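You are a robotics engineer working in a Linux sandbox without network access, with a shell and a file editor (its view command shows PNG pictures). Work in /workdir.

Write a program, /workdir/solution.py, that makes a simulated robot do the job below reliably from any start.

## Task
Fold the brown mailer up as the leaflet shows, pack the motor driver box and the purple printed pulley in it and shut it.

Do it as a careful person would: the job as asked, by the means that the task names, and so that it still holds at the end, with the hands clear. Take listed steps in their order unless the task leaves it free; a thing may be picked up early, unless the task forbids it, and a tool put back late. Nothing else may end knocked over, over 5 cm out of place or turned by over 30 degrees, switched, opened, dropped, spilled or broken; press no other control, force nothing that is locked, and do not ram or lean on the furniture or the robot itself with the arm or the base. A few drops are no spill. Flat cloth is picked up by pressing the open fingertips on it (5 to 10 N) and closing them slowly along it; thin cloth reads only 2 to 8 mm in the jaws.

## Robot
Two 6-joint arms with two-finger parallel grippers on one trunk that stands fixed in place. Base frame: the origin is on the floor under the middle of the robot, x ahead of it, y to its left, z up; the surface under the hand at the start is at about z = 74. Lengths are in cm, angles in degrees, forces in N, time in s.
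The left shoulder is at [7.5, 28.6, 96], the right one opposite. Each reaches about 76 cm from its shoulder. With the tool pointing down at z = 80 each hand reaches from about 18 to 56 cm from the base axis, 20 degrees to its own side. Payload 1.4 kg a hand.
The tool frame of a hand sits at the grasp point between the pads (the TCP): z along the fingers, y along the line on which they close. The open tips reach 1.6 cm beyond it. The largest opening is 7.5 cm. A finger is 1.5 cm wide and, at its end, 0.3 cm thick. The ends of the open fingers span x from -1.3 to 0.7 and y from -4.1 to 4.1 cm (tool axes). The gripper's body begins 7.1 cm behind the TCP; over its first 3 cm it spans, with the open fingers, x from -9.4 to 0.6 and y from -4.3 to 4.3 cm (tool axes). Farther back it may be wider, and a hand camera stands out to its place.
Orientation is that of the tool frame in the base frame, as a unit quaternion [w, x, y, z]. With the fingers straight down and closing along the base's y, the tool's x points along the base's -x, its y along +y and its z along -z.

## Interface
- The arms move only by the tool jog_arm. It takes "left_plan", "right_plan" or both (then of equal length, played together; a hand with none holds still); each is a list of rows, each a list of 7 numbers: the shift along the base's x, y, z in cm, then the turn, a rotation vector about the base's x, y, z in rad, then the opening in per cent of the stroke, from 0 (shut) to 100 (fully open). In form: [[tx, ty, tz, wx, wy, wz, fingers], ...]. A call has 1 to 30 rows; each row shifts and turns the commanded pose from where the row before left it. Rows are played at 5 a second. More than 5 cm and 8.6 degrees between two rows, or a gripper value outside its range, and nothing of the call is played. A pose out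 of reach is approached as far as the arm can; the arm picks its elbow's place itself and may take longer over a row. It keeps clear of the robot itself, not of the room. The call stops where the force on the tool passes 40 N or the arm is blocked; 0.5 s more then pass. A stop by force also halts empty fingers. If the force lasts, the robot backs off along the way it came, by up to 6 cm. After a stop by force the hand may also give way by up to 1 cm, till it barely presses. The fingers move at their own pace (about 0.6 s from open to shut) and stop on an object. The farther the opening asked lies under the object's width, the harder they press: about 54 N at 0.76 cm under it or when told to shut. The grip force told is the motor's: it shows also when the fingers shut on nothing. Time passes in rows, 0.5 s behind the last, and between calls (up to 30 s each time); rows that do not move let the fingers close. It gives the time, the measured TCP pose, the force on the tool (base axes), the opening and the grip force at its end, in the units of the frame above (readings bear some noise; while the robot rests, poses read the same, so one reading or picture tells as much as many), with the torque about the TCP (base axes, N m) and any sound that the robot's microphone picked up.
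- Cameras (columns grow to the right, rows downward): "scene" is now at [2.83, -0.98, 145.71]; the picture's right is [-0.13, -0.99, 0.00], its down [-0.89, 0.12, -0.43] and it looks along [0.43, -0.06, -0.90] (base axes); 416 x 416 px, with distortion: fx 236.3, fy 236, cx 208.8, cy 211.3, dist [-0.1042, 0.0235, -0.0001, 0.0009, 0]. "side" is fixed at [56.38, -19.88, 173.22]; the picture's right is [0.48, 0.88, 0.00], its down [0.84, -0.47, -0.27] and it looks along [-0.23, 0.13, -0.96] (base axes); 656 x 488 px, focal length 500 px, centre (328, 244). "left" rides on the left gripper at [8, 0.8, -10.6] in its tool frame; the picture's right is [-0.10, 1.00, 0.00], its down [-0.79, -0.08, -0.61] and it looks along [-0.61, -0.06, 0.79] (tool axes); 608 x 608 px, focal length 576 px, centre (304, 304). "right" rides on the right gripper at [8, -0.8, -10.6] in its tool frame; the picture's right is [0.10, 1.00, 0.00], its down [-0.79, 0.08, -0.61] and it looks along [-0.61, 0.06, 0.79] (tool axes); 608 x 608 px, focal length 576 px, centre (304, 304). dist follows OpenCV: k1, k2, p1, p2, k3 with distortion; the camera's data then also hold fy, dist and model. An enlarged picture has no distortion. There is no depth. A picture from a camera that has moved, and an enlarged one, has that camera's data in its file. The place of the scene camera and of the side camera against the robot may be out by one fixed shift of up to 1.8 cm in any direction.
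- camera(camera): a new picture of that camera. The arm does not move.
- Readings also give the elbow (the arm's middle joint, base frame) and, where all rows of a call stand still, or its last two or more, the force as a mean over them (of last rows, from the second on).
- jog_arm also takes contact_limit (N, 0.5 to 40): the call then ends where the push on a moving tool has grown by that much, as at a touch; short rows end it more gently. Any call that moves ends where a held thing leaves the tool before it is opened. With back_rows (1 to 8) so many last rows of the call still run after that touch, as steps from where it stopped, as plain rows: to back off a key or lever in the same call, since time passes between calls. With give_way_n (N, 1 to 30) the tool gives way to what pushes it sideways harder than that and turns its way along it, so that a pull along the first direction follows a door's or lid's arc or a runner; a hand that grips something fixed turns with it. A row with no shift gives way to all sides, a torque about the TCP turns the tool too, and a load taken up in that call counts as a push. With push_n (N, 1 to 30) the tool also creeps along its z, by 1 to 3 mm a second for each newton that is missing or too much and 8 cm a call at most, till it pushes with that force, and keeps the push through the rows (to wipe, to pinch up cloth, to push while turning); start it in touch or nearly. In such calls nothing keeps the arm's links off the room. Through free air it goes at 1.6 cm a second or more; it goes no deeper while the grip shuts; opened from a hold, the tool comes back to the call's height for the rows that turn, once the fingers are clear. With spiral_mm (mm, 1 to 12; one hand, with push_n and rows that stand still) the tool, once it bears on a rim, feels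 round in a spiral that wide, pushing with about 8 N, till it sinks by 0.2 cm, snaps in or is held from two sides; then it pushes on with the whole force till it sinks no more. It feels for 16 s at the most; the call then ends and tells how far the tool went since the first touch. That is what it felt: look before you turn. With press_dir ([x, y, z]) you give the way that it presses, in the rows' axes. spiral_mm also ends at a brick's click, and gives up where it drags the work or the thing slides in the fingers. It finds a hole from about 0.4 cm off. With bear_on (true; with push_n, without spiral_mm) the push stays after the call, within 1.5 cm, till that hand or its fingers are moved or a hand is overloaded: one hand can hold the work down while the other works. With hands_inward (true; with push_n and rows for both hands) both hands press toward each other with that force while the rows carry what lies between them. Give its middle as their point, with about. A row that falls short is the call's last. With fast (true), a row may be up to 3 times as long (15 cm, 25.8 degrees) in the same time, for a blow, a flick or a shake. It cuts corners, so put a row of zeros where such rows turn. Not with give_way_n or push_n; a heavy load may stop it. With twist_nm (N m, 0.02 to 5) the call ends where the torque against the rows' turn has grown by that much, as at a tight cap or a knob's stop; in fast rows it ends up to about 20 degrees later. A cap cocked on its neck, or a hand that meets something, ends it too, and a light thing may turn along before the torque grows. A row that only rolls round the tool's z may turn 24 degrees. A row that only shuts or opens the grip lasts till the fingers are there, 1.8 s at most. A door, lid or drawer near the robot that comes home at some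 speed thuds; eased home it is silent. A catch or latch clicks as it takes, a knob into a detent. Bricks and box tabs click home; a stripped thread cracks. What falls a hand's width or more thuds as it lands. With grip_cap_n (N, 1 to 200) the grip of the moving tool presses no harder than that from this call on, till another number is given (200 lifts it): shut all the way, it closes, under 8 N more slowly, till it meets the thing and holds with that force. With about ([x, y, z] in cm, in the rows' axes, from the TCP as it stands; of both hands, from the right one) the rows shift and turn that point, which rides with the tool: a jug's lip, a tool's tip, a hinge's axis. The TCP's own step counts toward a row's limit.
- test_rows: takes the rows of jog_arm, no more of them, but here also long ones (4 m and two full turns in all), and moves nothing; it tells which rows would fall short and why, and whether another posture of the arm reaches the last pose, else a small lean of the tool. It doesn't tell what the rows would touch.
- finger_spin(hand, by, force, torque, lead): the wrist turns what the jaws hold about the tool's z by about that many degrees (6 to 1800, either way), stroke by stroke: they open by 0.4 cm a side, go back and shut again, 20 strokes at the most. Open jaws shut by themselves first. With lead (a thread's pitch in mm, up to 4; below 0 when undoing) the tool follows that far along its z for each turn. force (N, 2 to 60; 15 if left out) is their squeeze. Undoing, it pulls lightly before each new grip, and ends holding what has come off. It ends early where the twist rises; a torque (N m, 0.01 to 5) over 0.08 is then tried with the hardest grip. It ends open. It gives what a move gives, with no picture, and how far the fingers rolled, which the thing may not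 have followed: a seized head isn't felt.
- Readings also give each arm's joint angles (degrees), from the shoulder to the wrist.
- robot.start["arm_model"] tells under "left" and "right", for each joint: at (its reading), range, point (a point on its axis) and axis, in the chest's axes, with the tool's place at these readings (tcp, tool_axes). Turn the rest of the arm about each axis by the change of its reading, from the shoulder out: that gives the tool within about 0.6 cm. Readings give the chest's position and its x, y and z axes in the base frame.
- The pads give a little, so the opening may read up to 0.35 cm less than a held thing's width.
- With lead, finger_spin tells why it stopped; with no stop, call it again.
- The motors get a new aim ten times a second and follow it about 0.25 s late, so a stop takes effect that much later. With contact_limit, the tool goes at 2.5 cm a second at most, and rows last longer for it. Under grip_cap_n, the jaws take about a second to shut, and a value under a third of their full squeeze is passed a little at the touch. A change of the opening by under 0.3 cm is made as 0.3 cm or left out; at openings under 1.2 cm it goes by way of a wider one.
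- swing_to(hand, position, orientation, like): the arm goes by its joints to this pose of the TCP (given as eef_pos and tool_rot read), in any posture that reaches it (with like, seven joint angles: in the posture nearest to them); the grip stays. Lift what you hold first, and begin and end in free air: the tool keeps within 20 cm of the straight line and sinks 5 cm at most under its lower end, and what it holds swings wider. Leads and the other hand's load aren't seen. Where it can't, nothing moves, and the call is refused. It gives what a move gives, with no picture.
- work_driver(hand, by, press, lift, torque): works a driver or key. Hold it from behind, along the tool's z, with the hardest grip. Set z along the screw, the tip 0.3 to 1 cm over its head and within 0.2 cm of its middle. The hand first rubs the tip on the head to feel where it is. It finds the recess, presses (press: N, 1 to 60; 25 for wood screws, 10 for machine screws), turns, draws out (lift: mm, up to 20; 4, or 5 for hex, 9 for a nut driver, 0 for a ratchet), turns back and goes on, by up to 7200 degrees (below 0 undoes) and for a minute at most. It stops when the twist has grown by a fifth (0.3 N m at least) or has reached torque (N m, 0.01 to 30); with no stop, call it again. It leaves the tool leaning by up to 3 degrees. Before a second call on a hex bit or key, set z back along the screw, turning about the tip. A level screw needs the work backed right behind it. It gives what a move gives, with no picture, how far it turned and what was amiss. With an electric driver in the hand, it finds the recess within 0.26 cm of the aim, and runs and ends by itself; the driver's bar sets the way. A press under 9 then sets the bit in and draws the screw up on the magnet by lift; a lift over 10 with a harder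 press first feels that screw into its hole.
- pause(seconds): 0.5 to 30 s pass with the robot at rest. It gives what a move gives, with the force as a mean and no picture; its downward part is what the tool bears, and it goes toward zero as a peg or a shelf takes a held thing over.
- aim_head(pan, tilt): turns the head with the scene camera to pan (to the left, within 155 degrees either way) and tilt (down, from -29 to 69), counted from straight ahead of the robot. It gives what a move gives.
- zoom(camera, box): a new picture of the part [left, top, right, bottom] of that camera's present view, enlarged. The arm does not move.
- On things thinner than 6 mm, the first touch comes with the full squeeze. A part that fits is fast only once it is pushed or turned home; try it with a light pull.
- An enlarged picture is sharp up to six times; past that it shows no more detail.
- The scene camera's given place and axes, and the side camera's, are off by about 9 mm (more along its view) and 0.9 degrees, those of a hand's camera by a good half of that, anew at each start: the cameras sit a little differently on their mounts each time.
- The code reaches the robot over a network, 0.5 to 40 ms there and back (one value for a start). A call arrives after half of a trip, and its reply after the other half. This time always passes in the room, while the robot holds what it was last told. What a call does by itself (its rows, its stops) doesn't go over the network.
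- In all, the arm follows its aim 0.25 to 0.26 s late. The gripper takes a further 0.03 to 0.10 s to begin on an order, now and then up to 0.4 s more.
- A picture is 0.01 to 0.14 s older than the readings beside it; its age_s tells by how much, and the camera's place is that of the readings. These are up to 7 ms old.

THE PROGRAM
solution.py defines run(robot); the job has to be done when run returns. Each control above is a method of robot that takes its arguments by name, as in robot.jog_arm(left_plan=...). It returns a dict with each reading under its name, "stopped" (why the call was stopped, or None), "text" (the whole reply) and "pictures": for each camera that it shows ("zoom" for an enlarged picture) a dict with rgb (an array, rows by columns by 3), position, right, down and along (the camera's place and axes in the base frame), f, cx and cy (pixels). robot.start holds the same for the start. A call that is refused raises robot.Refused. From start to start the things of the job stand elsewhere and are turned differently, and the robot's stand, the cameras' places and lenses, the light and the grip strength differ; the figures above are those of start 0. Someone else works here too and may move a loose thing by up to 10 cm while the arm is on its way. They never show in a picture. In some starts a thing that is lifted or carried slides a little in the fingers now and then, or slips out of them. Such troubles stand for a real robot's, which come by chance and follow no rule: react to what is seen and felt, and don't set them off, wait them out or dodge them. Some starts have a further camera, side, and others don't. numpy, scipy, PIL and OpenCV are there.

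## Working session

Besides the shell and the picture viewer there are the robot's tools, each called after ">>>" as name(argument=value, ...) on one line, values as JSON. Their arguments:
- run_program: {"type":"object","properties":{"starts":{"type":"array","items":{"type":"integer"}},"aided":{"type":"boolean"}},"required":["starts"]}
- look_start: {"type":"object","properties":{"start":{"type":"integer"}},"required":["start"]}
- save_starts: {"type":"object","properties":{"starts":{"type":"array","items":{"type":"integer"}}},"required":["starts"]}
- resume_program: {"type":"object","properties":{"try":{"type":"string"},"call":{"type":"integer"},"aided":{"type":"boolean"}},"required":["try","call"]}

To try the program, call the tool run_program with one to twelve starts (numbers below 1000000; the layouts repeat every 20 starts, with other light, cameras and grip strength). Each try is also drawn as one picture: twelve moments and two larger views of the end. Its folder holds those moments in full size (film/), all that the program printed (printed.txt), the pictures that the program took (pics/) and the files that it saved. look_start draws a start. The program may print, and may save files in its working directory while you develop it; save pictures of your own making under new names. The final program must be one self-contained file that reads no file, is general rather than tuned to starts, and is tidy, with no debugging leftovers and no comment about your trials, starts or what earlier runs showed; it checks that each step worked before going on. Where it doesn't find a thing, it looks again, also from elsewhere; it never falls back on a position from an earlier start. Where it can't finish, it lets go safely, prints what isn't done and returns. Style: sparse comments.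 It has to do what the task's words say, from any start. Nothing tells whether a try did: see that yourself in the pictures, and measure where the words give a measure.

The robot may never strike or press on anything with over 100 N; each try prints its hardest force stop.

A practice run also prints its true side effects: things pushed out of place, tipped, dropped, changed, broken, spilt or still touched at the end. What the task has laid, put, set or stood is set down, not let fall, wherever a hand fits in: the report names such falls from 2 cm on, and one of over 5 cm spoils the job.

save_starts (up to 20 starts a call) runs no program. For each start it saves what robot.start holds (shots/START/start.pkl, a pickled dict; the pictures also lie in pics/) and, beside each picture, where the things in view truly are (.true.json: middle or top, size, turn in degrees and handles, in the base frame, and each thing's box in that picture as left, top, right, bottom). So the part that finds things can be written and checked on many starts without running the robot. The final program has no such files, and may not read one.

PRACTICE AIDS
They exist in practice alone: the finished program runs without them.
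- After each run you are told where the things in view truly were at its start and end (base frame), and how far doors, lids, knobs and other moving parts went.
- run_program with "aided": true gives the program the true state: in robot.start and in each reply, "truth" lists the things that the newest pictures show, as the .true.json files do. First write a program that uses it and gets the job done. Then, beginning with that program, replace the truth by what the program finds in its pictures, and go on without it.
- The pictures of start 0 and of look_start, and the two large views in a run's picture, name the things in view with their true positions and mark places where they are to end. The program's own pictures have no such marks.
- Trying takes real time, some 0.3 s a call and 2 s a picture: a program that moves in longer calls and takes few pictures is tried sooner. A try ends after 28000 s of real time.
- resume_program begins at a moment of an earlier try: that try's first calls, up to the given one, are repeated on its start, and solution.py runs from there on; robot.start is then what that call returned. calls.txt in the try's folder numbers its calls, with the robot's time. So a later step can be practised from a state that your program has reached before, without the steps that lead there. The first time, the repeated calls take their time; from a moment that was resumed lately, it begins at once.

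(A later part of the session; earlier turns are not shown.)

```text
truly, at the start (base frame, cm): brown mailer middle [32.0, 5.8, 74.1], turned -90.0 degrees; motor driver box middle [43.2, 34.7, 74.9], turned -47.0 degrees; brown mailer inside top [32.4, 5.8, 74.3], turned -90.0 degrees; purple printed pulley middle [44.1, -18.9, 74.8], turned 173.0 degrees; teal t-shirt middle [56.9, -37.0, 77.5], its own corners (two of the hem, then the upper outer ends) [[48.8, -36.5, 74.2], [56.4, -34.7, 74.1], [58.5, -46.8, 74.1], [50.8, -29.7, 74.3]], the middle of its top edge [66.1, -42.3, 74.2], 17% lying open; brown mailer right inner wall middle [31.9, -13.0, 74.1], turned to 0.0 degrees (shut 90.0, open 0.0); brown mailer left inner wall middle [32.2, 24.6, 74.1], turned to 0.0 degrees (shut 90.0, open 0.0); brown mailer right wall top middle [31.9, -9.8, 74.1], turned to 0.0 degrees (shut 90.0, open 0.0); napkin middle [54.6, 58.8, 76.2], its own corners [[44.9, 60.8, 75.0], [49.1, 50.5, 74.1], [51.6, 52.0, 74.1], [65.3, 68.4, 74.1]], 23% lying open; brown mailer left wall top middle [32.1, 21.4, 74.1], turned to 0.0 degrees (shut 90.0, open 0.0); brown mailer right outer wall middle [31.9, -6.5, 74.1], turned to -0.0 degrees (shut 90.0, open 0.0); brown mailer left front ear middle [23.9, 17.2, 74.1], turned to -0.0 degrees (shut 90.0, open 0.0); brown mailer left outer wall middle [32.1, 18.1, 74.1], turned to -0.0 degrees (shut 90.0, open 0.0); brown mailer right front ear middle [23.7, -5.5, 74.1], turned to -0.0 degrees (shut 90.0, open 0.0); brown mailer right back ear middle [40.1, -5.6, 74.1], turned to 0.0 degrees (shut 90.0, open 0.0)
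truly, at the end (base frame, cm): brown mailer middle [32.6, 1.6, 74.1], turned -90.0 degrees; motor driver box middle [33.4, 5.5, 75.2], turned 2.0 degrees; brown mailer inside top [33.0, 1.6, 74.3], turned -90.0 degrees; purple printed pulley middle [32.7, -1.7, 75.1], turned 156.0 degrees; teal t-shirt middle [56.9, -37.0, 77.5], its own corners (two of the hem, then the upper outer ends) [[48.8, -36.5, 74.2], [56.4, -34.7, 74.1], [58.5, -46.8, 74.1], [50.8, -29.7, 74.3]], the middle of its top edge [66.1, -42.3, 74.2], 17% lying open; brown mailer left wall top middle [32.6, 10.7, 80.1], turned to 79.1 degrees (shut 90.0, open 0.0); brown mailer right wall top middle [32.6, -7.4, 80.1], turned to 81.2 degrees (shut 90.0, open 0.0); brown mailer left front ear middle [29.6, 10.7, 77.0], turned to 89.5 degrees (shut 90.0, open 0.0); brown mailer left outer wall middle [32.6, 11.0, 77.1], turned to 89.6 degrees (shut 90.0, open 0.0); brown mailer right outer wall middle [32.6, -7.7, 77.1], turned to 89.6 degrees (shut 90.0, open 0.0); brown mailer right front ear middle [29.5, -7.4, 77.0], turned to 89.5 degrees (shut 90.0, open 0.0); brown mailer left inner wall middle [32.6, 10.3, 77.3], turned to 100.1 degrees (shut 90.0, open 0.0); brown mailer left lid wing middle [32.7, 9.9, 77.7], turned to 89.0 degrees (shut 90.0, open 0.0); brown mailer right inner wall middle [32.6, -7.0, 77.3], turned to 98.0 degrees (shut 90.0, open 0.0); brown mailer right lid wing middle [32.7, -6.6, 77.7], turned to 89.0 degrees (shut 90.0, open 0.0); brown mailer right back ear middle [35.6, -7.4, 76.9], turned to 89.5 degrees (shut 90.0, open 0.0)
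truly, parts that move: brown mailer right inner wall turns from 90 (shut) to 0 (open) degrees: 0 at the start, 0 to 106.9 on the way, 98 at the end; brown mailer left inner wall turns from 90 (shut) to 0 (open) degrees: 0 at the start, 0 to 111.6 on the way, 100.1 at the end; brown mailer right wall top turns from 90 (shut) to 0 (open) degrees: 0 at the start, -0.2 to 99.5 on the way, 81.2 at the end; brown mailer left wall top turns from 90 (shut) to 0 (open) degrees: 0 at the start, 0 to 99.4 on the way, 79.1 at the end; brown mailer right outer wall turns from 90 (shut) to 0 (open) degrees: -0 at the start, -0 to 90.4 on the way, 89.6 at the end; brown mailer left front ear turns from 90 (shut) to 0 (open) degrees: -0 at the start, -0 to 164.4 on the way, 89.5 at the end; brown mailer left outer wall turns from 90 (shut) to 0 (open) degrees: -0 at the start, -0.6 to 90.4 on the way, 89.6 at the end; brown mailer right front ear turns from 90 (shut) to 0 (open) degrees: -0 at the start, -0 to 162.2 on the way, 89.5 at the end
The mailer is folded, packed and shut.

start 229: the program ran to its end; ended at 883 s after 665 calls; force stops 0; side effects: none; picture: runs/110_start229/film.png
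truly, at the start (base frame, cm): brown mailer middle [37.4, -7.9, 74.1], turned -98.0 degrees; motor driver box middle [46.6, 25.0, 74.9], turned 36.0 degrees; brown mailer inside top [37.8, -8.0, 74.3], turned -98.0 degrees; purple printed pulley middle [48.5, -33.8, 74.8], turned 150.0 degrees; brown mailer left front ear middle [30.9, 4.4, 74.1], turned to -0.0 degrees (shut 90.0, open 0.0); brown mailer left wall top middle [39.6, 7.5, 74.1], turned to 0.0 degrees (shut 90.0, open 0.0); brown mailer left outer wall middle [39.1, 4.2, 74.1], turned to -0.0 degrees (shut 90.0, open 0.0); brown mailer left inner wall middle [40.0, 10.7, 74.1], turned to 0.0 degrees (shut 90.0, open 0.0); brown mailer front wall middle [29.2, -6.8, 74.1], turned to 0.0 degrees (shut 90.0, open 0.0); brown mailer left back ear middle [47.1, 2.2, 74.1], turned to 0.0 degrees (shut 90.0, open 0.0); brown mailer back wall middle [45.7, -9.1, 74.1], turned to -0.0 degrees (shut 90.0, open 0.0); brown mailer left lid wing middle [55.3, 0.0, 74.1], turned to 0.0 degrees (shut 90.0, open 0.0); brown mailer right front ear middle [27.7, -18.1, 74.1], turned to -0.0 degrees (shut 90.0, open 0.0); brown mailer right outer wall middle [35.8, -20.1, 74.1], turned to -0.0 degrees (shut 90.0, open 0.0); brown mailer lid middle [53.8, -10.2, 74.1], turned to -0.0 degrees (shut 90.0, open 0.0); brown mailer right inner wall middle [34.9, -26.6, 74.1], turned to 0.0 degrees (shut 90.0, open 0.0)
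truly, at the end (base frame, cm): brown mailer middle [38.7, -16.8, 74.1], turned -68.0 degrees; motor driver box middle [37.2, -11.5, 75.2], turned 19.0 degrees; brown mailer inside top [39.0, -16.7, 74.3], turned -68.0 degrees; purple printed pulley middle [40.2, -19.8, 75.1], turned 166.0 degrees; brown mailer right lid wing middle [43.3, -23.9, 84.3], turned to 88.0 degrees (shut 90.0, open 0.0); brown mailer right front ear middle [39.3, -26.3, 77.0], turned to 89.5 degrees (shut 90.0, open 0.0); brown mailer right wall top middle [42.1, -25.2, 80.1], turned to 80.4 degrees (shut 90.0, open 0.0); brown mailer tuck flap middle [38.0, -17.1, 90.0], turned to 67.2 degrees (shut 90.0, open 0.0); brown mailer right outer wall middle [42.2, -25.5, 77.1], turned to 89.6 degrees (shut 90.0, open 0.0); brown mailer right inner wall middle [42.0, -24.8, 77.3], turned to 98.8 degrees (shut 90.0, open 0.0); brown mailer front wall middle [33.7, -18.9, 77.1], turned to 90.2 degrees (shut 90.0, open 0.0); brown mailer right back ear middle [44.9, -24.0, 76.9], turned to 89.5 degrees (shut 90.0, open 0.0); brown mailer lid middle [42.0, -15.4, 85.0], turned to 19.3 degrees (shut 90.0, open 0.0); brown mailer left lid wing middle [37.0, -8.6, 84.3], turned to 89.5 degrees (shut 90.0, open 0.0); brown mailer back wall middle [43.7, -14.8, 77.1], turned to 90.3 degrees (shut 90.0, open 0.0); brown mailer left front ear middle [32.5, -9.6, 77.0], turned to 89.5 degrees (shut 90.0, open 0.0)
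truly, parts that move: brown mailer left front ear turns from 90 (shut) to 0 (open) degrees: -0 at the start, -0 to 162.9 on the way, 89.5 at the end; brown mailer left wall top turns from 90 (shut) to 0 (open) degrees: 0 at the start, -0.2 to 99.4 on the way, 81.5 at the end; brown mailer left outer wall turns from 90 (shut) to 0 (open) degrees: -0 at the start, -0 to 90.4 on the way, 89.6 at the end; brown mailer left inner wall turns from 90 (shut) to 0 (open) degrees: 0 at the start, 0 to 111.3 on the way, 97.7 at the end; brown mailer front wall turns from 90 (shut) to 0 (open) degrees: 0 at the start, 0 to 90.2 on the way, 90.2 at the end; brown mailer left back ear turns from 90 (shut) to 0 (open) degrees: 0 at the start, -47.8 to 155.3 on the way, 89.5 at the end; brown mailer back wall turns from 90 (shut) to 0 (open) degrees: -0 at the start, -0 to 155 on the way, 90.3 at the end; brown mailer left lid wing turns from 90 (shut) to 0 (open) degrees: 0 at the start, -0.1 to 167.6 on the way, 89.5 at the end
Trying again: the lid would not stay shut.
Trying again: the lid would not stay shut.
Stopped: the mailer is not to be seen as it should stand. Not done: shut the mailer.
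```

View /workdir/runs/110_start229/film.png

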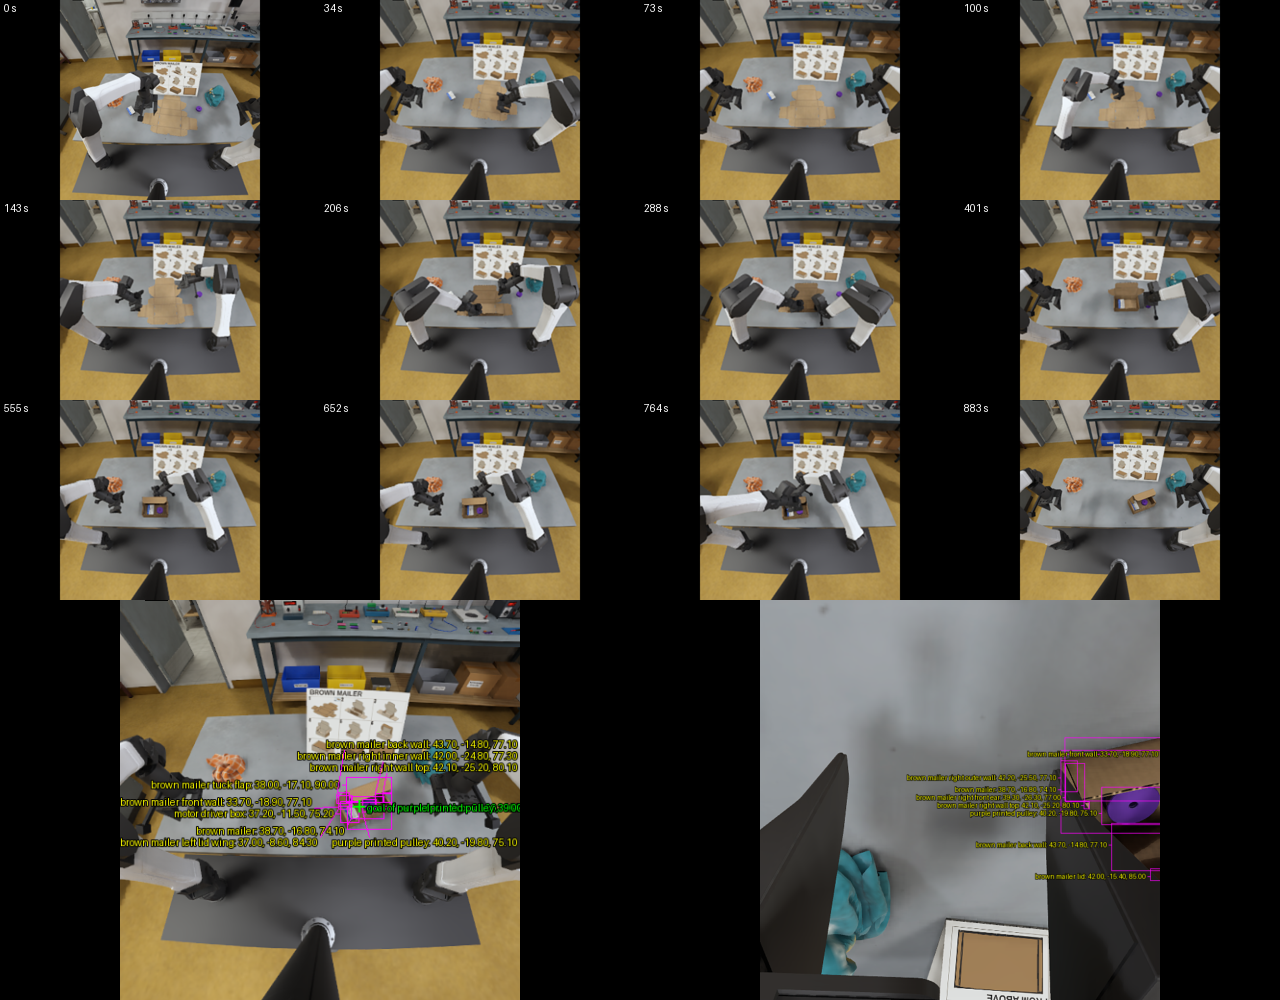

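```bash
cd /workdir; cp final.py dev/final_run110.py; ls runs/110_start229 runs/110_start229/film; ls runs/110_start229/pics | wc -l; sed -n 1,3p runs/110_start229/calls.txt | cut -c1-300; cat dev/stub.py; cat dev/exp.py
```

```text
runs/110_start229:
calls.txt
film
film.png
pics
printed.txt
solution.py

runs/110_start229/film:
00_0s.png
01_34s.png
02_73s.png
03_100s.png
04_143s.png
05_206s.png
06_288s.png
07_401s.png
08_555s.png
09_652s.png
10_764s.png
11_883s.png
358
1 2.6 s jog_arm
2 3.7 s aim_head
3 3.7 s camera
import sys; sys.path[:0]=['/workdir/dev']
import harness, exp
def run(robot): harness.drive(robot, exp.Job, exp.STAGES, open('/workdir/dev/until').read().strip())
from tools import *
import pack, lid, main
class Everything:
    def __contains__(s,n): return True
class Job(Dev,main.Mailing):
    LOUD=Everything(); PICS=()
    def ears1(s): s.fold_ears(s.lead)
    def nudge1(s): s.right_back(s.lead)
    def raise1(s): s.raise_side(s.lead)
    def lock1(s): s.lock_side(s.lead)
    def ears2(s):
        s.fold_ears(-s.lead)
    def raise2(s): s.raise_side(-s.lead)
    def lock2(s): s.lock_side(-s.lead)
    def pack1(s): s.let_go_of_box(); s.pack(pack.DRIVER)
    def pack2(s): s.pack(pack.PULLEY)
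    def botch(s):
        side=-s.lead; s.loose=('lid',); s.card=s.card.bent(('back',90),('lid',1)); s.look()
        s.back_stop(-side); s.bend_tuck(side)
        W=lid.TUCK_WAY; lid.TUCK_WAY=[(9,42,7),(16,48,7),(23,53,7),(30,55,7)]+[(l,55,7) for l in range(37,BOTCH,7)]
        s.fold_tuck(side); lid.TUCK_WAY=W
        if BOTCH>70: s.press_home(side)
        s.stand_beside(side); s.leave_back(-side)
BOTCH=int(open('/workdir/dev/botch').read())
STAGES=['calibrate','choose_lane','square_up','take_wing','slide_to_work','raise_back','raise_front','set_box','ears1','raise1','nudge1','lock1','change_hands','ears2','raise2','lock2','pack1','pack2','bend_wings']+['botch']*(BOTCH>0)+['shut']
```

```bash
cd /workdir; awk '$2>440' runs/110_start229/calls.txt | awk '{printf "%s:%s:%s ", $1,$2,substr($4,1,3)}' | fold -w 220 | head -30; cat dev/harness.py; cat dev/shut.sh; cp dev/stub.py solution.py
```

```text
315:441.6:jog 316:444.3:jog 317:446.9:jog 318:449.9:jog 319:451.4:jog 320:451.4:zoo 321:452.4:jog 322:453.7:jog 323:456.1:jog 324:458.0:jog 325:458.0:zoo 326:459.3:jog 327:461.7:jog 328:462.8:jog 329:462.8:zoo 330:464.3:
jog 331:465.7:jog 332:467.5:jog 333:472.0:jog 334:474.4:jog 335:475.7:jog 336:476.6:jog 337:476.6:zoo 338:479.1:jog 339:481.9:jog 340:484.0:jog 341:486.9:jog 342:488.5:jog 343:488.5:zoo 344:489.5:jog 345:490.8:jog 346:49
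3.2:jog 347:493.2:zoo 348:495.5:jog 349:495.5:zoo 350:497.5:jog 351:498.8:jog 352:498.8:zoo 353:500.8:jog 354:502.5:jog 355:504.4:jog 356:507.8:jog 357:509.7:jog 358:511.2:jog 359:512.5:jog 360:512.5:zoo 361:514.9:jog 36
2:515.6:jog 363:516.5:jog 364:518.2:jog 365:519.6:jog 366:520.7:jog 367:521.6:jog 368:522.5:jog 369:523.5:jog 370:524.9:jog 371:525.6:jog 372:527.1:jog 373:527.8:jog 374:530.5:jog 375:532.2:jog 376:534.2:jog 377:534.2:ca
m 378:534.2:zoo 379:534.9:zoo 380:537.2:jog 381:537.2:zoo 382:539.2:jog 383:540.5:jog 384:540.5:zoo 385:543.0:jog 386:543.8:jog 387:544.7:jog 388:546.5:jog 389:547.6:jog 390:548.6:jog 391:549.5:jog 392:550.4:jog 393:551.
3:jog 394:552.2:jog 395:555.1:jog 396:556.8:jog 397:558.7:jog 398:558.7:cam 399:558.8:zoo 400:559.3:zoo 401:561.6:jog 402:561.6:zoo 403:563.5:jog 404:564.9:jog 405:564.9:zoo 406:567.6:jog 407:568.3:jog 408:569.2:jog 409:
571.1:jog 410:572.2:jog 411:573.1:jog 412:574.0:jog 413:575.0:jog 414:575.9:jog 415:576.8:jog 416:579.5:jog 417:581.4:jog 418:583.3:jog 419:583.3:cam 420:583.3:zoo 421:583.9:zoo 422:586.2:jog 423:586.2:zoo 424:588.1:jog 
425:589.5:jog 426:589.5:zoo 427:592.2:jog 428:592.9:jog 429:593.8:jog 430:595.6:jog 431:596.8:jog 432:597.7:jog 433:598.6:jog 434:599.5:jog 435:600.5:jog 436:601.4:jog 437:604.1:jog 438:605.8:jog 439:608.0:jog 440:608.0:
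cam 441:608.0:zoo 442:608.6:zoo 443:610.9:jog 444:610.9:zoo 445:612.8:jog 446:614.1:jog 447:614.1:zoo 448:616.8:jog 449:617.6:jog 450:618.5:jog 451:619.8:jog 452:620.9:jog 453:621.9:jog 454:622.8:jog 455:623.7:jog 456:62
4.6:jog 457:625.5:jog 458:628.3:jog 459:630.0:jog 460:632.1:jog 461:632.1:cam 462:632.1:zoo 463:632.7:zoo 464:635.0:jog 465:635.0:zoo 466:636.9:jog 467:638.2:jog 468:638.2:zoo 469:640.9:jog 470:641.7:jog 471:642.6:jog 47
2:643.9:jog 473:645.0:jog 474:645.9:jog 475:646.9:jog 476:647.8:jog 477:648.7:jog 478:649.6:jog 479:652.3:jog 480:654.1:jog 481:656.0:jog 482:656.0:cam 483:656.0:zoo 484:656.5:zoo 485:657.4:jog 486:658.9:jog 487:660.2:jo
g 488:663.8:jog 489:665.1:jog 490:668.2:jog 491:672.2:jog 492:672.2:cam 493:672.2:zoo 494:672.8:zoo 495:677.0:jog 496:677.0:zoo 497:678.9:jog 498:680.2:jog 499:680.2:zoo 500:682.9:jog 501:683.6:jog 502:684.5:jog 503:686.
0:jog 504:687.1:jog 505:688.0:jog 506:689.0:jog 507:690.0:jog 508:690.9:jog 509:691.8:jog 510:694.5:jog 511:696.3:jog 512:698.3:jog 513:698.3:cam 514:698.3:zoo 515:699.0:zoo 516:701.3:jog 517:701.3:zoo 518:703.2:jog 519:
704.5:jog 520:704.5:zoo 521:707.2:jog 522:707.9:jog 523:708.9:jog 524:710.2:jog 525:711.3:jog 526:712.2:jog 527:713.1:jog 528:714.2:jog 529:715.1:jog 530:716.0:jog 531:718.7:jog 532:720.5:jog 533:722.4:jog 534:722.4:cam 
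535:722.4:zoo 536:723.0:zoo 537:725.3:jog 538:725.3:zoo 539:727.2:jog 540:728.5:jog 541:728.6:zoo 542:731.3:jog 543:732.0:jog 544:732.9:jog 545:734.8:jog 546:735.9:jog 547:736.8:jog 548:737.7:jog 549:738.6:jog 550:739.6:
jog 551:740.5:jog 552:743.2:jog 553:745.0:jog 554:746.9:jog 555:746.9:cam 556:746.9:zoo 557:747.6:zoo 558:749.9:jog 559:749.9:zoo 560:751.8:jog 561:753.1:jog 562:753.1:zoo 563:755.9:jog 564:756.6:jog 565:757.5:jog 566:75
9.3:jog 567:760.5:jog 568:761.4:jog 569:762.3:jog 570:763.2:jog 571:764.1:jog 572:766.7:jog 573:768.4:jog 574:770.3:jog 575:770.3:cam 576:770.4:zoo 577:771.0:zoo 578:773.1:jog 579:773.1:zoo 580:774.6:jog 581:774.6:zoo 58
2:776.1:jog 583:778.4:jog 584:780.3:jog 585:780.3:zoo 586:781.2:jog 587:782.5:jog 588:784.9:jog 589:786.8:jog 590:786.8:zoo 591:788.7:jog 592:790.1:jog 593:790.1:zoo 594:792.8:jog 595:793.5:jog 596:794.4:jog 597:795.7:jo
g 598:797.0:jog 599:797.9:jog 600:798.8:jog 601:799.7:jog 602:800.6:jog 603:801.6:jog 604:802.5:jog 605:803.4:jog 606:804.6:jog 607:805.6:jog 608:806.5:jog 609:807.4:jog 610:808.4:jog 611:809.3:jog 612:811.8:jog 613:813.
9:jog 614:815.8:jog 615:816.9:jog 616:820.0:jog 617:821.8:jog 618:823.7:jog 619:823.7:cam 620:823.7:zoo 621:824.4:zoo 622:825.3:jog 623:826.8:jog 624:828.2:jog 625:831.7:jog 626:833.0:jog 627:836.2:jog 628:840.1:jog 629:
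840.1:cam 630:840.2:zoo 631:840.8:zoo 632:844.9:jog 633:844.9:zoo 634:846.8:jog 635:848.1:jog 636:848.1:zoo 637:850.9:jog 638:851.6:jog 639:852.5:jog 640:853.6:jog 641:854.8:jog 642:855.9:jog 643:856.8:jog 644:857.7:jog 
645:858.6:jog 646:861.4:jog 647:863.1:jog 648:865.0:jog 649:865.0:cam 650:865.1:zoo 651:865.8:zoo 652:867.9:jog 653:867.9:zoo 654:869.4:jog 655:869.4:zoo 656:870.9:jog 657:870.9:zoo 658:871.1:zoo 659:871.4:zoo 660:872.3:
jog 661:873.9:jog 662:875.2:jog 663:878.3:jog 664:879.6:jog 665:882.9:jog import os, sys, glob, pickle, time, traceback
sys.path[:0]=['/workdir/src']
from core import *
np.set_printoptions(precision=2, suppress=True, linewidth=220)
LOG=[None]
def log(*a):
    if LOG[0] is None: LOG[0]=open('log.txt','a')
    print(*a,file=LOG[0],flush=True)
import builtins; builtins.note=log
class Spy:
    """wraps the robot: counts calls, keeps truth, logs odd replies"""
    def __init__(s,robot): s.robot=robot; s.start=robot.start; s.Refused=robot.Refused; s.n=0; s.T={}; s.last=robot.start; s.pic0=robot.start.get('pictures'); s.note(robot.start)
    def note(s,r):
        for t in r.get('truth') or []: s.T[t['name'].replace('brown mailer ','')]=dict(t,t=s.n)
    def __getattr__(s,name):
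        f=getattr(s.robot,name)
        def call(**kw):
            r=f(**kw); s.n+=1; s.note(r)
            if name=='camera' and kw['camera']=='scene': s.pic0={**s.pic0,'scene':r['pictures']['scene']}
            if name=='jog_arm':
                with open('jog.pkl','ab') as f_: pickle.dump((s.n,kw,{k:v for k,v in r.items() if k not in('pictures','truth')}),f_)
            if name not in('zoom','camera','test_rows'):
                s.last=r
                extra=[l for l in r['text'].split('\n') if l and not l.startswith(('clock','left_','right_','chest','head','left joints','right joints')) and 'stops so far' not in l]
                if extra or r['stopped']: log('   !!',s.n,str(extra or r['stopped'])[:130].replace('hand out of reach, approached as far as the arm can','OOR'))
            return r
        return call
SPY=[None]
def short(n): return n.replace('left ','L').replace('right ','R').replace('wall','').replace('front ear','fe').replace('back ear','be').replace('lid wing','wing').replace('flap','').replace(' ','')
SEEN={}
def truth(tag='',more='',full=False):
    s=SPY[0]; t=s.T.get('brown mailer')
    if not t: log(s.n,tag,more); return
    c=t['centre']; m=f"M{c[0]},{c[1]},{t['yaw']+90:.0f}"+(f" z{c[2]-74.15:.1f} t{t['tilt']}" if t['tilt']>1 or c[2]>74.35 else '')
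    now={short(n):(t['now'],'' if t['t']==s.n else '?') for n,t in sorted(s.T.items()) if 'now' in t}
    out=[f'{k}={a:.0f}{q}' for k,(a,q) in now.items() if (abs(a)>=1.5 if full else abs(a-SEEN.get(k,0))>=2)]
    SEEN.update({k:a for k,(a,q) in now.items() if full or abs(a-SEEN.get(k,0))>=2})
    log(f"{s.n} {tag}:",*([m] if full or m!=SEEN.get('M') else []),*out,more); SEEN['M']=m
def true_place():
    t=SPY[0].T['brown mailer']; return Place(t['centre'][0],t['centre'][1],t['yaw']+90)
def state(arms,side,box=None,ref=(0,0,1.6)):
    r=arms.read(side); p=r.p+r.R@vec(ref[0],ref[1]*side,ref[2]); R=box.R.T if box else np.eye(3)
    log(f"      {NAME[side][0]} tip{box.local(p) if box else p} e{R@arms.lag(side)} r{np.degrees(turn_between(arms.aim[side].R,r.R)).round(0)} F{(R@vec(*arms.now[NAME[side]+'_force'])).round(0)} w{r.gap} room{joint_room(side,r):.0f}")
def project(pic,P):
    d=np.atleast_2d(P)-pic['position']
    z=d@pic['along']; x=d@pic['right']/z; y=d@pic['down']/z
    if pic.get('dist') is not None:
        k1,k2,p1,p2,k3=pic['dist']; r2=x*x+y*y; g=1+k1*r2+k2*r2**2+k3*r2**3
        x,y=x*g+2*p1*x*y+p2*(r2+2*x*x),y*g+p1*(r2+2*y*y)+2*p2*x*y
    return np.c_[pic['cx']+pic['f']*x,pic['cy']+pic.get('fy',pic['f'])*y]
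def save(name,pic):
    os.makedirs('s',exist_ok=True); cv2.imwrite(f's/{SPY[0].n:03d}_{name}.png',np.ascontiguousarray(pic['rgb'][:,:,::-1]))
def snap(name,P,half=18,cams=('scene',)):
    s=SPY[0]
    for cam in cams:
        if cam not in('left','right') and cam not in s.pic0: continue
        if cam in('left','right'): save(name+cam[0],s.camera(camera=cam)['pictures'][cam]); continue
        pic=s.pic0[cam]; c=project(pic,P)[0]; r=half*pic['f']/((P-pic['position'])@pic['along'])
        H,W=pic['rgb'].shape[:2]
        save(name+cam[1],s.zoom(camera=cam,box=[int(b) for b in(max(0,c[0]-r),max(0,c[1]-r),min(W,c[0]+r),min(H,c[1]+r))])['pictures']['zoom'])
def key(r): return '_'.join(f'{x:.1f}' for x in [r['clock'],*r['left_eef_pos'],*r['right_eef_pos']])
def drive(robot,Job,stages,until=None):
    try: drive_(robot,Job,stages,until)
    finally: pass
def drive_(robot,Job,stages,until=None):
    spy=SPY[0]=Spy(robot); done=[]
    job=Job(spy); pickle.dump({k:v for k,v in robot.start.items() if k not in('pictures','truth')},open('jog.pkl','wb'))
    if robot.start['clock']>1:
        f='/workdir/dev/ck/'+key(robot.start)+'.pkl'
        if not os.path.exists(f):
            r=robot.start; d=lambda g:np.abs(np.array(list(map(float,os.path.basename(g)[:-4].split('_'))))-np.array(list(map(float,key(r).split('_'))))).max()
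            f=min(glob.glob('/workdir/dev/ck/*.pkl'),key=d); log('nearest checkpoint',d(f))
        D=pickle.load(open(f,'rb')); done=D['done']; spy.n=D['n']; spy.pic0=D['pic0']; spy.T={**D['T'],**spy.T}
        for t in spy.T.values():
            if t['t']==0: t['t']=spy.n
        vars(job.arms).update(D['aim'])
        for k,v in D['job'].items():
            if k=='eyes': vars(job.eyes).update(v)
            else: setattr(job,k,v)
        if not hasattr(job,'link'): job.link=(true_place(),job.card.place)
        log('resumed after',done[-1],spy.n)
    for st in stages:
        name=st if isinstance(st,str) else st[0]+str(st[1])
        if name in done: continue
        t0=time.time()
        try:
            getattr(job,st)() if isinstance(st,str) else getattr(job,st[0])(*st[1:])
        except Exception:
            log('FAIL',*[f'{f.name}{f.lineno}' for f in traceback.extract_tb(sys.exc_info()[2])[1:] if f.name not in('both','go')],repr(sys.exc_info()[1])[:150]); truth('error'); return
        done=done+[name]
        if name=='calibrate': job.link=(true_place(),job.card.place)
        job.arms.now=spy.pause(seconds=0.5)
        truth('='+name,full=True)
        J={k:v for k,v in vars(job).items() if k not in('robot','arms','eyes')}
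        if hasattr(job,'eyes'): J['eyes']={k:v for k,v in vars(job.eyes).items() if k not in('robot','arms')}
        pickle.dump(dict(done=done,n=spy.n,aim={k:v for k,v in vars(job.arms).items() if k not in('robot','now')},job=J,pic0=spy.pic0,T=spy.T),open('/workdir/dev/ck/'+key(spy.last)+'.pkl','wb'))
        log(f'CK {name} call {spy.n} clock {spy.last["clock"]:.0f} real {time.time()-t0:.0f}')
        if name==until: break
#!/bin/bash
# compact view of the shut stage
for d in "$@"; do echo "== $d"; awk '/=bend_wings|resumed after/{p=1} p' /workdir/runs/$d/log.txt | grep -vE ' look |back_s|crease1|leave_|^CK' | sed -E 's/^[0-9]+ //; s/steer[0-9]+: //; s/\| [lr] ([^,]*),[^,]*,(\S*) e(\S+),\S+,(\S+) r\S+ F(\S+) w\S+/(\1,\2 F\5)/; s/ f-\/tuck[0-9.*]*@-?0//; s/\[|\]//g; s/ +/ /g; s/ (Lbe|Lfe|Rbe|Rfe|[LR](inner|outer|top))=[0-9?]+//g' | awk '/^ ?miss/{printf " <-%s\n",$0; next} {if(n++ && !last) printf "\n"; printf "%s",$0}' | grep -v '^$' | cut -c1-${W:-150} | head -${N:-60}; echo; done
```

>>> run_program(starts=[229], aided=true)

```text
start 229: the program ran to its end; ended at 738 s after 547 calls; force stops 0; side effects: none; picture: runs/111_start229/film.png
truly, at the start (base frame, cm): brown mailer middle [37.4, -7.9, 74.1], turned -98.0 degrees; motor driver box middle [46.6, 25.0, 74.9], turned 36.0 degrees; brown mailer inside top [37.8, -8.0, 74.3], turned -98.0 degrees; purple printed pulley middle [48.5, -33.8, 74.8], turned 150.0 degrees; brown mailer left front ear middle [30.9, 4.4, 74.1], turned to -0.0 degrees (shut 90.0, open 0.0); brown mailer left wall top middle [39.6, 7.5, 74.1], turned to 0.0 degrees (shut 90.0, open 0.0); brown mailer left outer wall middle [39.1, 4.2, 74.1], turned to -0.0 degrees (shut 90.0, open 0.0); brown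 mailer left inner wall middle [40.0, 10.7, 74.1], turned to 0.0 degrees (shut 90.0, open 0.0); brown mailer front wall middle [29.2, -6.8, 74.1], turned to 0.0 degrees (shut 90.0, open 0.0); brown mailer left back ear middle [47.1, 2.2, 74.1], turned to 0.0 degrees (shut 90.0, open 0.0); brown mailer back wall middle [45.7, -9.1, 74.1], turned to -0.0 degrees (shut 90.0, open 0.0); brown mailer left lid wing middle [55.3, 0.0, 74.1], turned to 0.0 degrees (shut 90.0, open 0.0); brown mailer right front ear middle [27.7, -18.1, 74.1], turned to -0.0 degrees (shut 90.0, open 0.0); brown mailer right outer wall middle [35.8, -20.1, 74.1], turned to -0.0 degrees (shut 90.0, open 0.0); brown mailer lid middle [53.8, -10.2, 74.1], turned to -0.0 degrees (shut 90.0, open 0.0); brown mailer right inner wall middle [34.9, -26.6, 74.1], turned to 0.0 degrees (shut 90.0, open 0.0)
truly, at the end (base frame, cm): brown mailer middle [33.4, 0.0, 74.1], turned -89.0 degrees; motor driver box middle [33.3, 3.9, 75.2], turned 0.0 degrees; brown mailer inside top [33.8, 0.0, 74.3], turned -89.0 degrees; purple printed pulley middle [33.1, -3.0, 75.1], turned 143.0 degrees; brown mailer right lid wing middle [35.7, -8.2, 84.7], turned to 89.9 degrees (shut 90.0, open 0.0); brown mailer left lid wing middle [35.4, 8.3, 84.7], turned to 89.3 degrees (shut 90.0, open 0.0); brown mailer right wall top middle [33.6, -9.0, 80.1], turned to 80.8 degrees (shut 90.0, open 0.0); brown mailer left wall top middle [33.3, 9.0, 80.1], turned to 79.7 degrees (shut 90.0, open 0.0); brown mailer right outer wall middle [33.6, -9.4, 77.1], turned to 89.6 degrees (shut 90.0, open 0.0); brown mailer left outer wall middle [33.3, 9.3, 77.1], turned to 89.6 degrees (shut 90.0, open 0.0); brown mailer left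 front ear middle [30.2, 9.0, 77.0], turned to 89.5 degrees (shut 90.0, open 0.0); brown mailer right front ear middle [30.5, -9.1, 77.0], turned to 89.5 degrees (shut 90.0, open 0.0); brown mailer right inner wall middle [33.6, -8.6, 77.3], turned to 98.4 degrees (shut 90.0, open 0.0); brown mailer left inner wall middle [33.3, 8.6, 77.3], turned to 99.5 degrees (shut 90.0, open 0.0); brown mailer right back ear middle [36.6, -9.0, 77.0], turned to 89.5 degrees (shut 90.0, open 0.0); brown mailer left back ear middle [36.3, 9.1, 77.0], turned to 89.5 degrees (shut 90.0, open 0.0)
truly, parts that move: brown mailer left front ear turns from 90 (shut) to 0 (open) degrees: -0 at the start, -0 to 163.4 on the way, 89.5 at the end; brown mailer left wall top turns from 90 (shut) to 0 (open) degrees: 0 at the start, -0.2 to 99.4 on the way, 79.7 at the end; brown mailer left outer wall turns from 90 (shut) to 0 (open) degrees: -0 at the start, -0 to 90.4 on the way, 89.6 at the end; brown mailer left inner wall turns from 90 (shut) to 0 (open) degrees: 0 at the start, 0 to 114.2 on the way, 99.5 at the end; brown mailer front wall turns from 90 (shut) to 0 (open) degrees: 0 at the start, 0 to 89.5 on the way, 89.4 at the end; brown mailer left back ear turns from 90 (shut) to 0 (open) degrees: 0 at the start, -49 to 155.2 on the way, 89.5 at the end; brown mailer back wall turns from 90 (shut) to 0 (open) degrees: -0 at the start, -0 to 155.4 on the way, 90 at the end; brown mailer left lid wing turns from 90 (shut) to 0 (open) degrees: 0 at the start, 0 to 167.9 on the way, 89.3 at the end
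```

```bash
cd /workdir/dev; grep -n '^CK' ../runs/111_start229/log.txt | tail -3; awk '/=bend_wings/{p=1} p' ../runs/111_start229/log.txt | cut -c1-190 | head -75
```

```text
238:CK pack1 call 297 clock 420 real 55
256:CK pack2 call 321 clock 443 real 31
303:CK bend_wings call 369 clock 525 real 226
369 =bend_wings: M34.2,0.7,1 back=91? front=89? Lbe=90? Lfe=90 Linner=100 Lwing=90 Louter=90 Ltop=80 Rbe=90 Rfe=90 Rinner=99 Rwing=91 Router=90 Rtop=81 
CK bend_wings call 369 clock 525 real 226
370 look shut d0.1 y-0 q0.91
371 look bend_wings d0.0 y-0 q0.90
373 look back_stop d0.0 y-0 q0.89
374 back_s113: | r 8.6,1.6,2.6 e-0.3,0.2,0.0 r0,-1,1 F7,2,-1 w3.6 
375 back_s114: M33.7,0.7,1 | r 7.3,1.6,2.1 e-0.1,0.2,-0.4 r0,-1,1 F2,1,-1 w3.6 f-/back*@2 f-/lid*@4 body/lid0.3@9 cam/T-0.0
376 look back_stop d0.1 y0 q0.90
378 crease125: M33.6,0.7,1 | l 4.4,3.9,17.9 e-0.4,0.5,-0.4 r-0,-2,-0 F-4,2,-0 w4.0 
379 crease126: M33.6,0.8,1 lid=4 | l 4.4,3.8,17.9 e-0.4,0.5,-0.4 r-0,-2,-0 F-1,1,1 w0.2 f+/tuck*@2 f-/tuck*@2
380 crease127: M34.0,0.2,1 tuck=79 | l 3.0,4.4,16.8 e0.0,-0.2,1.3 r-4,-4,-0 F-1,0,6 w0.2 f+/tuck0.1@2 f-/tuck*@2
381 crease128: M33.9,0.2,1 tuck=40 | l 3.6,4.3,17.7 e-0.2,0.3,-0.2 r-1,-3,0 F-2,1,0 w0.2 f+/tuck*@2 f-/tuck*@2
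382 crease129: | l 3.3,4.4,17.4 e-0.4,0.4,-0.5 r-0,-2,-0 F-0,-1,0 w6.0 
383 crease130: | l 3.5,13.3,17.6 e-0.3,0.3,-0.3 r-0,-2,0 F2,-4,2 w6.0 
384 look crease_tuck d0.1 y-0 q0.91
386 fold_t188: r3.7,-1.1 | l 3.1,0.4,19.9 e-0.3,0.4,-0.8 r0,-2,0 F3,-2,2 w7.2 
387 fold_t190: M33.8,0.2,1 r4.2,-0.5 | l 2.4,0.4,20.0 e-0.2,0.4,-0.6 r0,-2,0 F5,-3,2 w7.2 f-/tuck0.1@0
388 steer151: M33.8,0.1,1 lid=7 r4.5,-0.1 | l 0.6,0.4,19.5 e0.1,0.4,-0.2 r-0,-2,0 F2,-1,2 w6.9 f-/tuck*@0
    miss [-0.2 -0.4] beyond [0.14 0.67]
389 steer151: lid=12 tuck=51 r4.5,-0.2 | l -1.1,0.4,18.3 e0.3,0.2,0.2 r-1,-3,0 F6,-2,3 w6.9 f-/tuck*@0
    miss [-0.11 -0.29] beyond [0.08 0.52]
390 steer151: lid=17 tuck=60 r4.5,-0.1 | l -2.4,0.4,16.9 e0.5,0.0,0.5 r-1,-3,0 F2,-1,2 w6.9 f-/tuck*@0
    miss [-0.11 -0.16] beyond [0.03 0.44]
391 steer151: lid=24 tuck=67 r4.4,-0.1 | l -3.6,0.4,15.5 e0.3,-0.2,0.6 r-2,-3,0 F-2,3,1 w6.9 f-/tuck*@0
    miss [-0.12 -0.13] beyond [-0.03  0.38]
392 steer151: lid=30 tuck=71 r4.4,-0.1 | l -4.5,0.5,14.2 e0.0,-0.3,0.7 r-2,-2,-0 F3,-1,4 w6.9 f-/tuck*@-0
    miss [ 0.02 -0.22] beyond [-0.03  0.27]
393 steer151: lid=34 tuck=79 r4.2,-0.1 | l -4.6,0.6,12.9 e-0.3,-0.4,0.7 r-2,-2,-1 F-4,2,4 w6.9 f-/tuck*@0
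    miss [-0.11 -0.16] beyond [-0.08  0.19]
394 steer151: lid=38 tuck=88 r4.1,-0.1 | l -4.7,0.6,11.7 e-0.6,-0.4,0.6 r-2,-1,-1 F-3,1,4 w6.9 f-/tuck*@0
    miss [-0.07 -0.1 ] beyond [-0.12  0.13]
395 steer151: lid=41 tuck=96 r4.2,-0.1 | l -4.6,0.5,10.6 e-0.7,-0.4,0.3 r-2,-1,-1 F-1,0,4 w6.5 f-/tuck*@-0
    miss [0.07 0.03] beyond [-0.08  0.15]
396 steer151: M33.9,0.1,1 lid=30 tuck=102 r5.7,0.8 | l -3.8,0.4,10.4 e-0.3,-0.5,0.7 r-2,-2,-1 F-1,1,3 w5.7 f+/lid*@0 f-/tuck*@1
    miss [-0.48 -0.34] beyond [-0.32 -0.02]
397 steer151: M33.4,-0.2,2 lid=21 tuck=118 r5.9,0.8 | l -1.9,0.4,10.7 e0.8,-0.7,1.5 r-3,-5,-0 F-1,0,4 w4.8 f+/lid*@2 f+/tuck*@3 f-/tuck*@1
    miss [-1.56 -1.04] beyond [-1.11 -0.54]
399 leave_227: M32.3,3.8,0 lid=13? | r 10.5,-15.2,4.1 e-0.3,0.4,-0.5 r0,-0,1 F2,0,-1 w3.6 
400 leave_228: tuck=61 | r 1.5,-26.2,11.8 e-0.2,0.4,-0.2 r-0,0,2 F1,1,-0 w3.6 
shut? 92,88:132+63 69,100:131+72 49,33:131+81 53,60:130+76 36,45:128+79 16,38:180+195 15,38:183+195
403 look lid_angle d0.1 y0 q0.82 tuck38/61
est 16,38 true 13,61
405 look back_stop d0.1 y0 q0.82 tuck38/61
406 back_s113: | r 8.7,1.8,2.6 e-0.3,0.3,0.1 r0,-1,1 F6,2,-0 w3.6 
407 back_s114: M31.8,3.8,1 | r 7.3,1.6,2.2 e-0.2,0.3,-0.4 r0,-1,1 F3,1,0 w3.6 f-/back*@2 f-/lid*@3 cam/T+0.1
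408 look back_stop d0.2 y-0 q0.84 tuck38/61
410 fold_t188: r3.0,-2.5 | l 0.6,0.4,19.4 e-0.2,0.4,-0.7 r0,-1,-0 F3,-2,1 w7.2 
411 fold_t190: r3.7,-2.0 | l -0.1,0.3,19.1 e-0.2,0.4,-0.5 r-0,-1,-0 F5,-3,1 w7.2 
412 steer151: r5.2,-0.4 | l -2.0,0.5,17.9 e-0.2,0.5,-0.5 r-0,-2,0 F3,-2,-0 w6.9 f-/tuck0.1@0
    miss [0.22 0.03] beyond [0.29 0.74]
413 steer151: r6.2,1.5 | l -3.5,0.6,16.4 e-0.2,0.4,-0.5 r0,-1,-0 F3,-3,1 w6.9 
    miss [0.29 0.19] beyond [0.43 0.84]
414 steer151: r6.8,3.0 | l -4.5,0.8,15.1 e-0.4,0.4,-0.4 r0,-2,-0 F3,-2,2 w6.9 
    miss [0.34 0.19] beyond [0.6  0.94]
415 steer151: r6.6,3.6 | l -4.5,0.8,14.4 e-0.2,0.3,-0.2 r-1,-2,-0 F0,-0,1 w6.9 f+/tuck*@0
    miss [-0.18 -0.11] beyond [0.51 0.88]
416 steer151: lid=16 r5.9,3.6 | l -4.2,0.7,13.8 e0.1,0.1,0.3 r-1,-3,0 F-1,-1,2 w6.9 f+/lid*@0 f+/tuck*@0
    miss [-0.72 -0.43] beyond [0.15 0.67]
417 steer151: r5.4,4.0 | l -3.6,0.5,13.6 e0.4,-0.2,1.0 r-2,-4,0 F-1,1,5 w6.9 f+/lid*@0 f+/tuck0.1@0
    miss [-1.04 -0.85] beyond [-0.37  0.24]
418 steer151: M31.8,3.8,1 z0.2 t3 lid=12 r4.4,4.5 | l -2.4,0.3,13.2 e1.7,-0.4,2.2 r-3,-7,1 F-1,3,8 w6.9 
    miss [-2.14 -1.69] beyond [-1.44 -0.6 ]
420 leave_227: M31.9,3.9,1 lid=14 | r 8.9,-12.4,4.1 e-0.4,0.4,-0.5 r-0,-0,1 F-6,1,-1 w3.6 
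421 leave_228: | r -0.2,-22.7,11.8 e-0.2,0.4,-0.2 r-0,-0,2 F3,-0,1 w3.6 
shut? 95,88:123+138 74,100:124+134 53,33:124+121 48,60:126+128 38,45:126+136 17,38:178+169 16,38:180+169
424 look lid_angle d0.2 y-0 q0.80 tuck38/61
est 16,38 true 14,61
426 look hold_front d0.2 y0 q0.82 tuck38/61
427 hold_f41: M32.7,2.5,1 | l -5.6,4.6,3.1 e-0.2,0.3,-0.2 r-0,-2,-0 F-0,-2,3 w3.0 body/tuck*@11 body/Lwing0.2@10
428 hold_f42: M32.3,2.4,1 | l -5.4,4.7,3.0 e-0.4,0.3,-0.3 r-0,-2,-0 F-0,-0,-0 w0.2 f+/front*@2 f-/front*@2 body/tuck*@12 body/Lwing*@10
429 hold_f49: M34.0,0.9,0 | l -5.4,4.6,2.9 e-0.1,-0.3,0.3 r-2,-2,-0 F0,0,4 w0.2 f+/front*@2 f-/front*@2 body/tuck*@12 body/Lwing*@10
430 look hold_front d0.2 y-0 q0.87 tuck38/61
431 leave_54: M34.0,0.9,0 z0.3 t2 | l -5.6,4.6,3.1 e-0.3,-0.1,0.1 r-1,-2,-0 F3,-2,3 w0.2 f+/front*@1 f-/front0.1@0 body/tuck*@12 body/Lwing0.3@10
432 leave_55: M33.9,0.9,0 | l -5.5,4.7,3.0 e-0.2,0.1,-0.0 r-1,-2,0 F0,1,2 w2.5 body/tuck*@12 body/Lwing0.2@10
433 leave_56: | l -3.2,21.2,11.4 e-0.4,0.4,-0.6 r0,-2,0 F1,-2,0 w2.5 
```

```bash
cd /workdir/dev; ls ../runs | tail -22 | tr '\n' ' '; echo; grep -E 'steer|press_h' ../runs/102_start210/log.txt | cut -c1-170 | head -24; echo; cat tools.py | cut -c1-260
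```

```text
100_start218 100_start219 101_start210 102_start210 103_start215 104_start215 105_start215 106_start215 107_start215 108_start215 109_start215 110_start220 110_start221 110_start222 110_start223 110_start224 110_start225 110_start226 110_start227 110_start228 110_start229 111_start229 

from harness import *
from job import *
import job, geo
def true_angles():
    out={}
    for n,t in SPY[0].T.items():
        if 'now' not in t: continue
        w=n.split(); side={'left':LEFT,'right':RIGHT}.get(w[0]); r=' '.join(w[1:] if side else w)
        r={'front wall':'front','back wall':'back','tuck flap':'tuck','lid wing':'wing','outer wall':'outer','wall top':'top','inner wall':'inner'}.get(r,r)
        k=(r,side) if side else r
        if k in PANELS: out[k]=t['now']
    return out
def f1(v,n=1): return ','.join(f'{x:.{n}f}' for x in v)
class Dev:
    """mixin: logs each move, truth-based look"""
    loud=True
    def true_card(s):
        a,b=s.link; t=true_place(); o=b.point(*a.local(t.origin)); A=true_angles(); tilt=SPY[0].T['brown mailer']['tilt']
        if tilt>14 and A.get('front',0)<70: A['base']=tilt; A['back']=A.get('back',0)-tilt; o=o-rot(Z,t.yaw)[:,0]*WALL_U*(1-cos(tilt))
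        return Card(o[0],o[1],t.yaw-a.yaw+b.yaw,A)
    def picture(s,point,half):
        s.view=super().picture(point,half); s.half=half; return s.view
    def look(s,*a):
        f=sys._getframe(1)
        while f.f_code.co_name in('stayed','approach'): f=f.f_back
        tag=f.f_code.co_name; prior=s.card.bent(*a); s.quality=0
        try: return super().look(*a)
        finally:
            c=s.true_card(); v=s.view; os.makedirs('v',exist_ok=True); d=np.linalg.norm(c.place.origin-s.card.place.origin)
            pickle.dump((v.rgb.astype(np.uint8),v.f,v.centre,v.eye,v.axes,c,{k:tuple(s.arms.read(k)) for k in NAME},prior,s.card,a),open(f'v/{SPY[0].n:03d}_{tag}.pkl','wb'))
            off=[f'{geo.pname(k)}{s.card.angles[k]:.0f}/{x:.0f}' for k,x in c.angles.items() if abs(x-s.card.angles[k])>(6 if k in('back','lid','base','tuck') else 12)]
            odd=d>0.6 or s.quality<0.7 or s.half!=26
            log(f"{SPY[0].n} {'LOOK' if odd else 'look'} {tag} d{d:.1f} y{s.card.place.yaw-c.place.yaw:.0f} q{s.quality:.2f}",*(['wide'] if s.half!=26 else []),*off)
    def keep(s,v):
        os.makedirs('v',exist_ok=True); c=s.true_card()
        pickle.dump((v.rgb.astype(np.uint8),v.f,v.centre,v.eye,v.axes,c,s.card),open(f'v/{SPY[0].n:03d}_beside.pkl','wb'))
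        return 'est %.0f,%.0f true %.0f,%.0f'%(s.card.angles['lid'],s.card.angles['tuck'],c.angles['lid'],c.angles['tuck'])
    def find(s,kind):
        p=super().find(kind); t=SPY[0].T[kind.name]; a,b=s.link; o=b.point(*a.local(vec(*t['centre'])))
        log(f"{SPY[0].n} find {kind.name[:5]} {f1(p.origin[:2])} off{f1((p.origin-o)[:2])} y{(p.yaw-t['yaw']+a.yaw-b.yaw+90)%180-90:.0f}"); return p
    def report(s,name,sides):
        a=s.arms; c=s.true_card(); R=s.card.place.R.T; out=[]
        for k in sides:
            r=a.read(k); p=r.p+r.R@(vec(0.6,-k*r.gap/2,1.6) if name[:4] in('fold','stee') else vec(*TIP)); F=R@vec(*a.now[NAME[k]+'_force'])
            if name[:4] in('fold','stee'): T=c.frame('tuck'); out.append('r%.1f,%.1f'%tuple((T.R.T@(p-T.p)-(TUCK_U,0,0))[::2]))
            out.append(f"| {NAME[k][0]} {f1(c.place.local(p))} e{f1(R@a.lag(k))} r{f1(R@np.degrees(turn_between(a.aim[k].R,r.R)),0)} F{f1(F,0)} w{r.gap:.1f} {geo.contacts(k,r,c)}")
        truth(name,' '.join(out))
        with open('rec.pkl','ab') as f: pickle.dump((SPY[0].n,name,c,{k:tuple(a.read(k)) for k in NAME}),f)
    def both(s,goals,*a,**k):
        f=sys._getframe(1)
        if f.f_code.co_name=='go': f=f.f_back
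        try: super().both(goals,*a,**k)
        finally:
            name=f.f_code.co_name
            if name in s.LOUD: s.report(f'{name[:6]}{f.f_lineno}',goals)
            if f'{name}{f.f_lineno}' in s.PICS or name in s.PICS: s.pic(name[:6])
    LOUD=(); PICS=()
    def pic(s,name,u=3,v=0,half=22,cams=('scene',)):
        t=true_place(); snap(name,t.point(u,v,3),half,cams)
```

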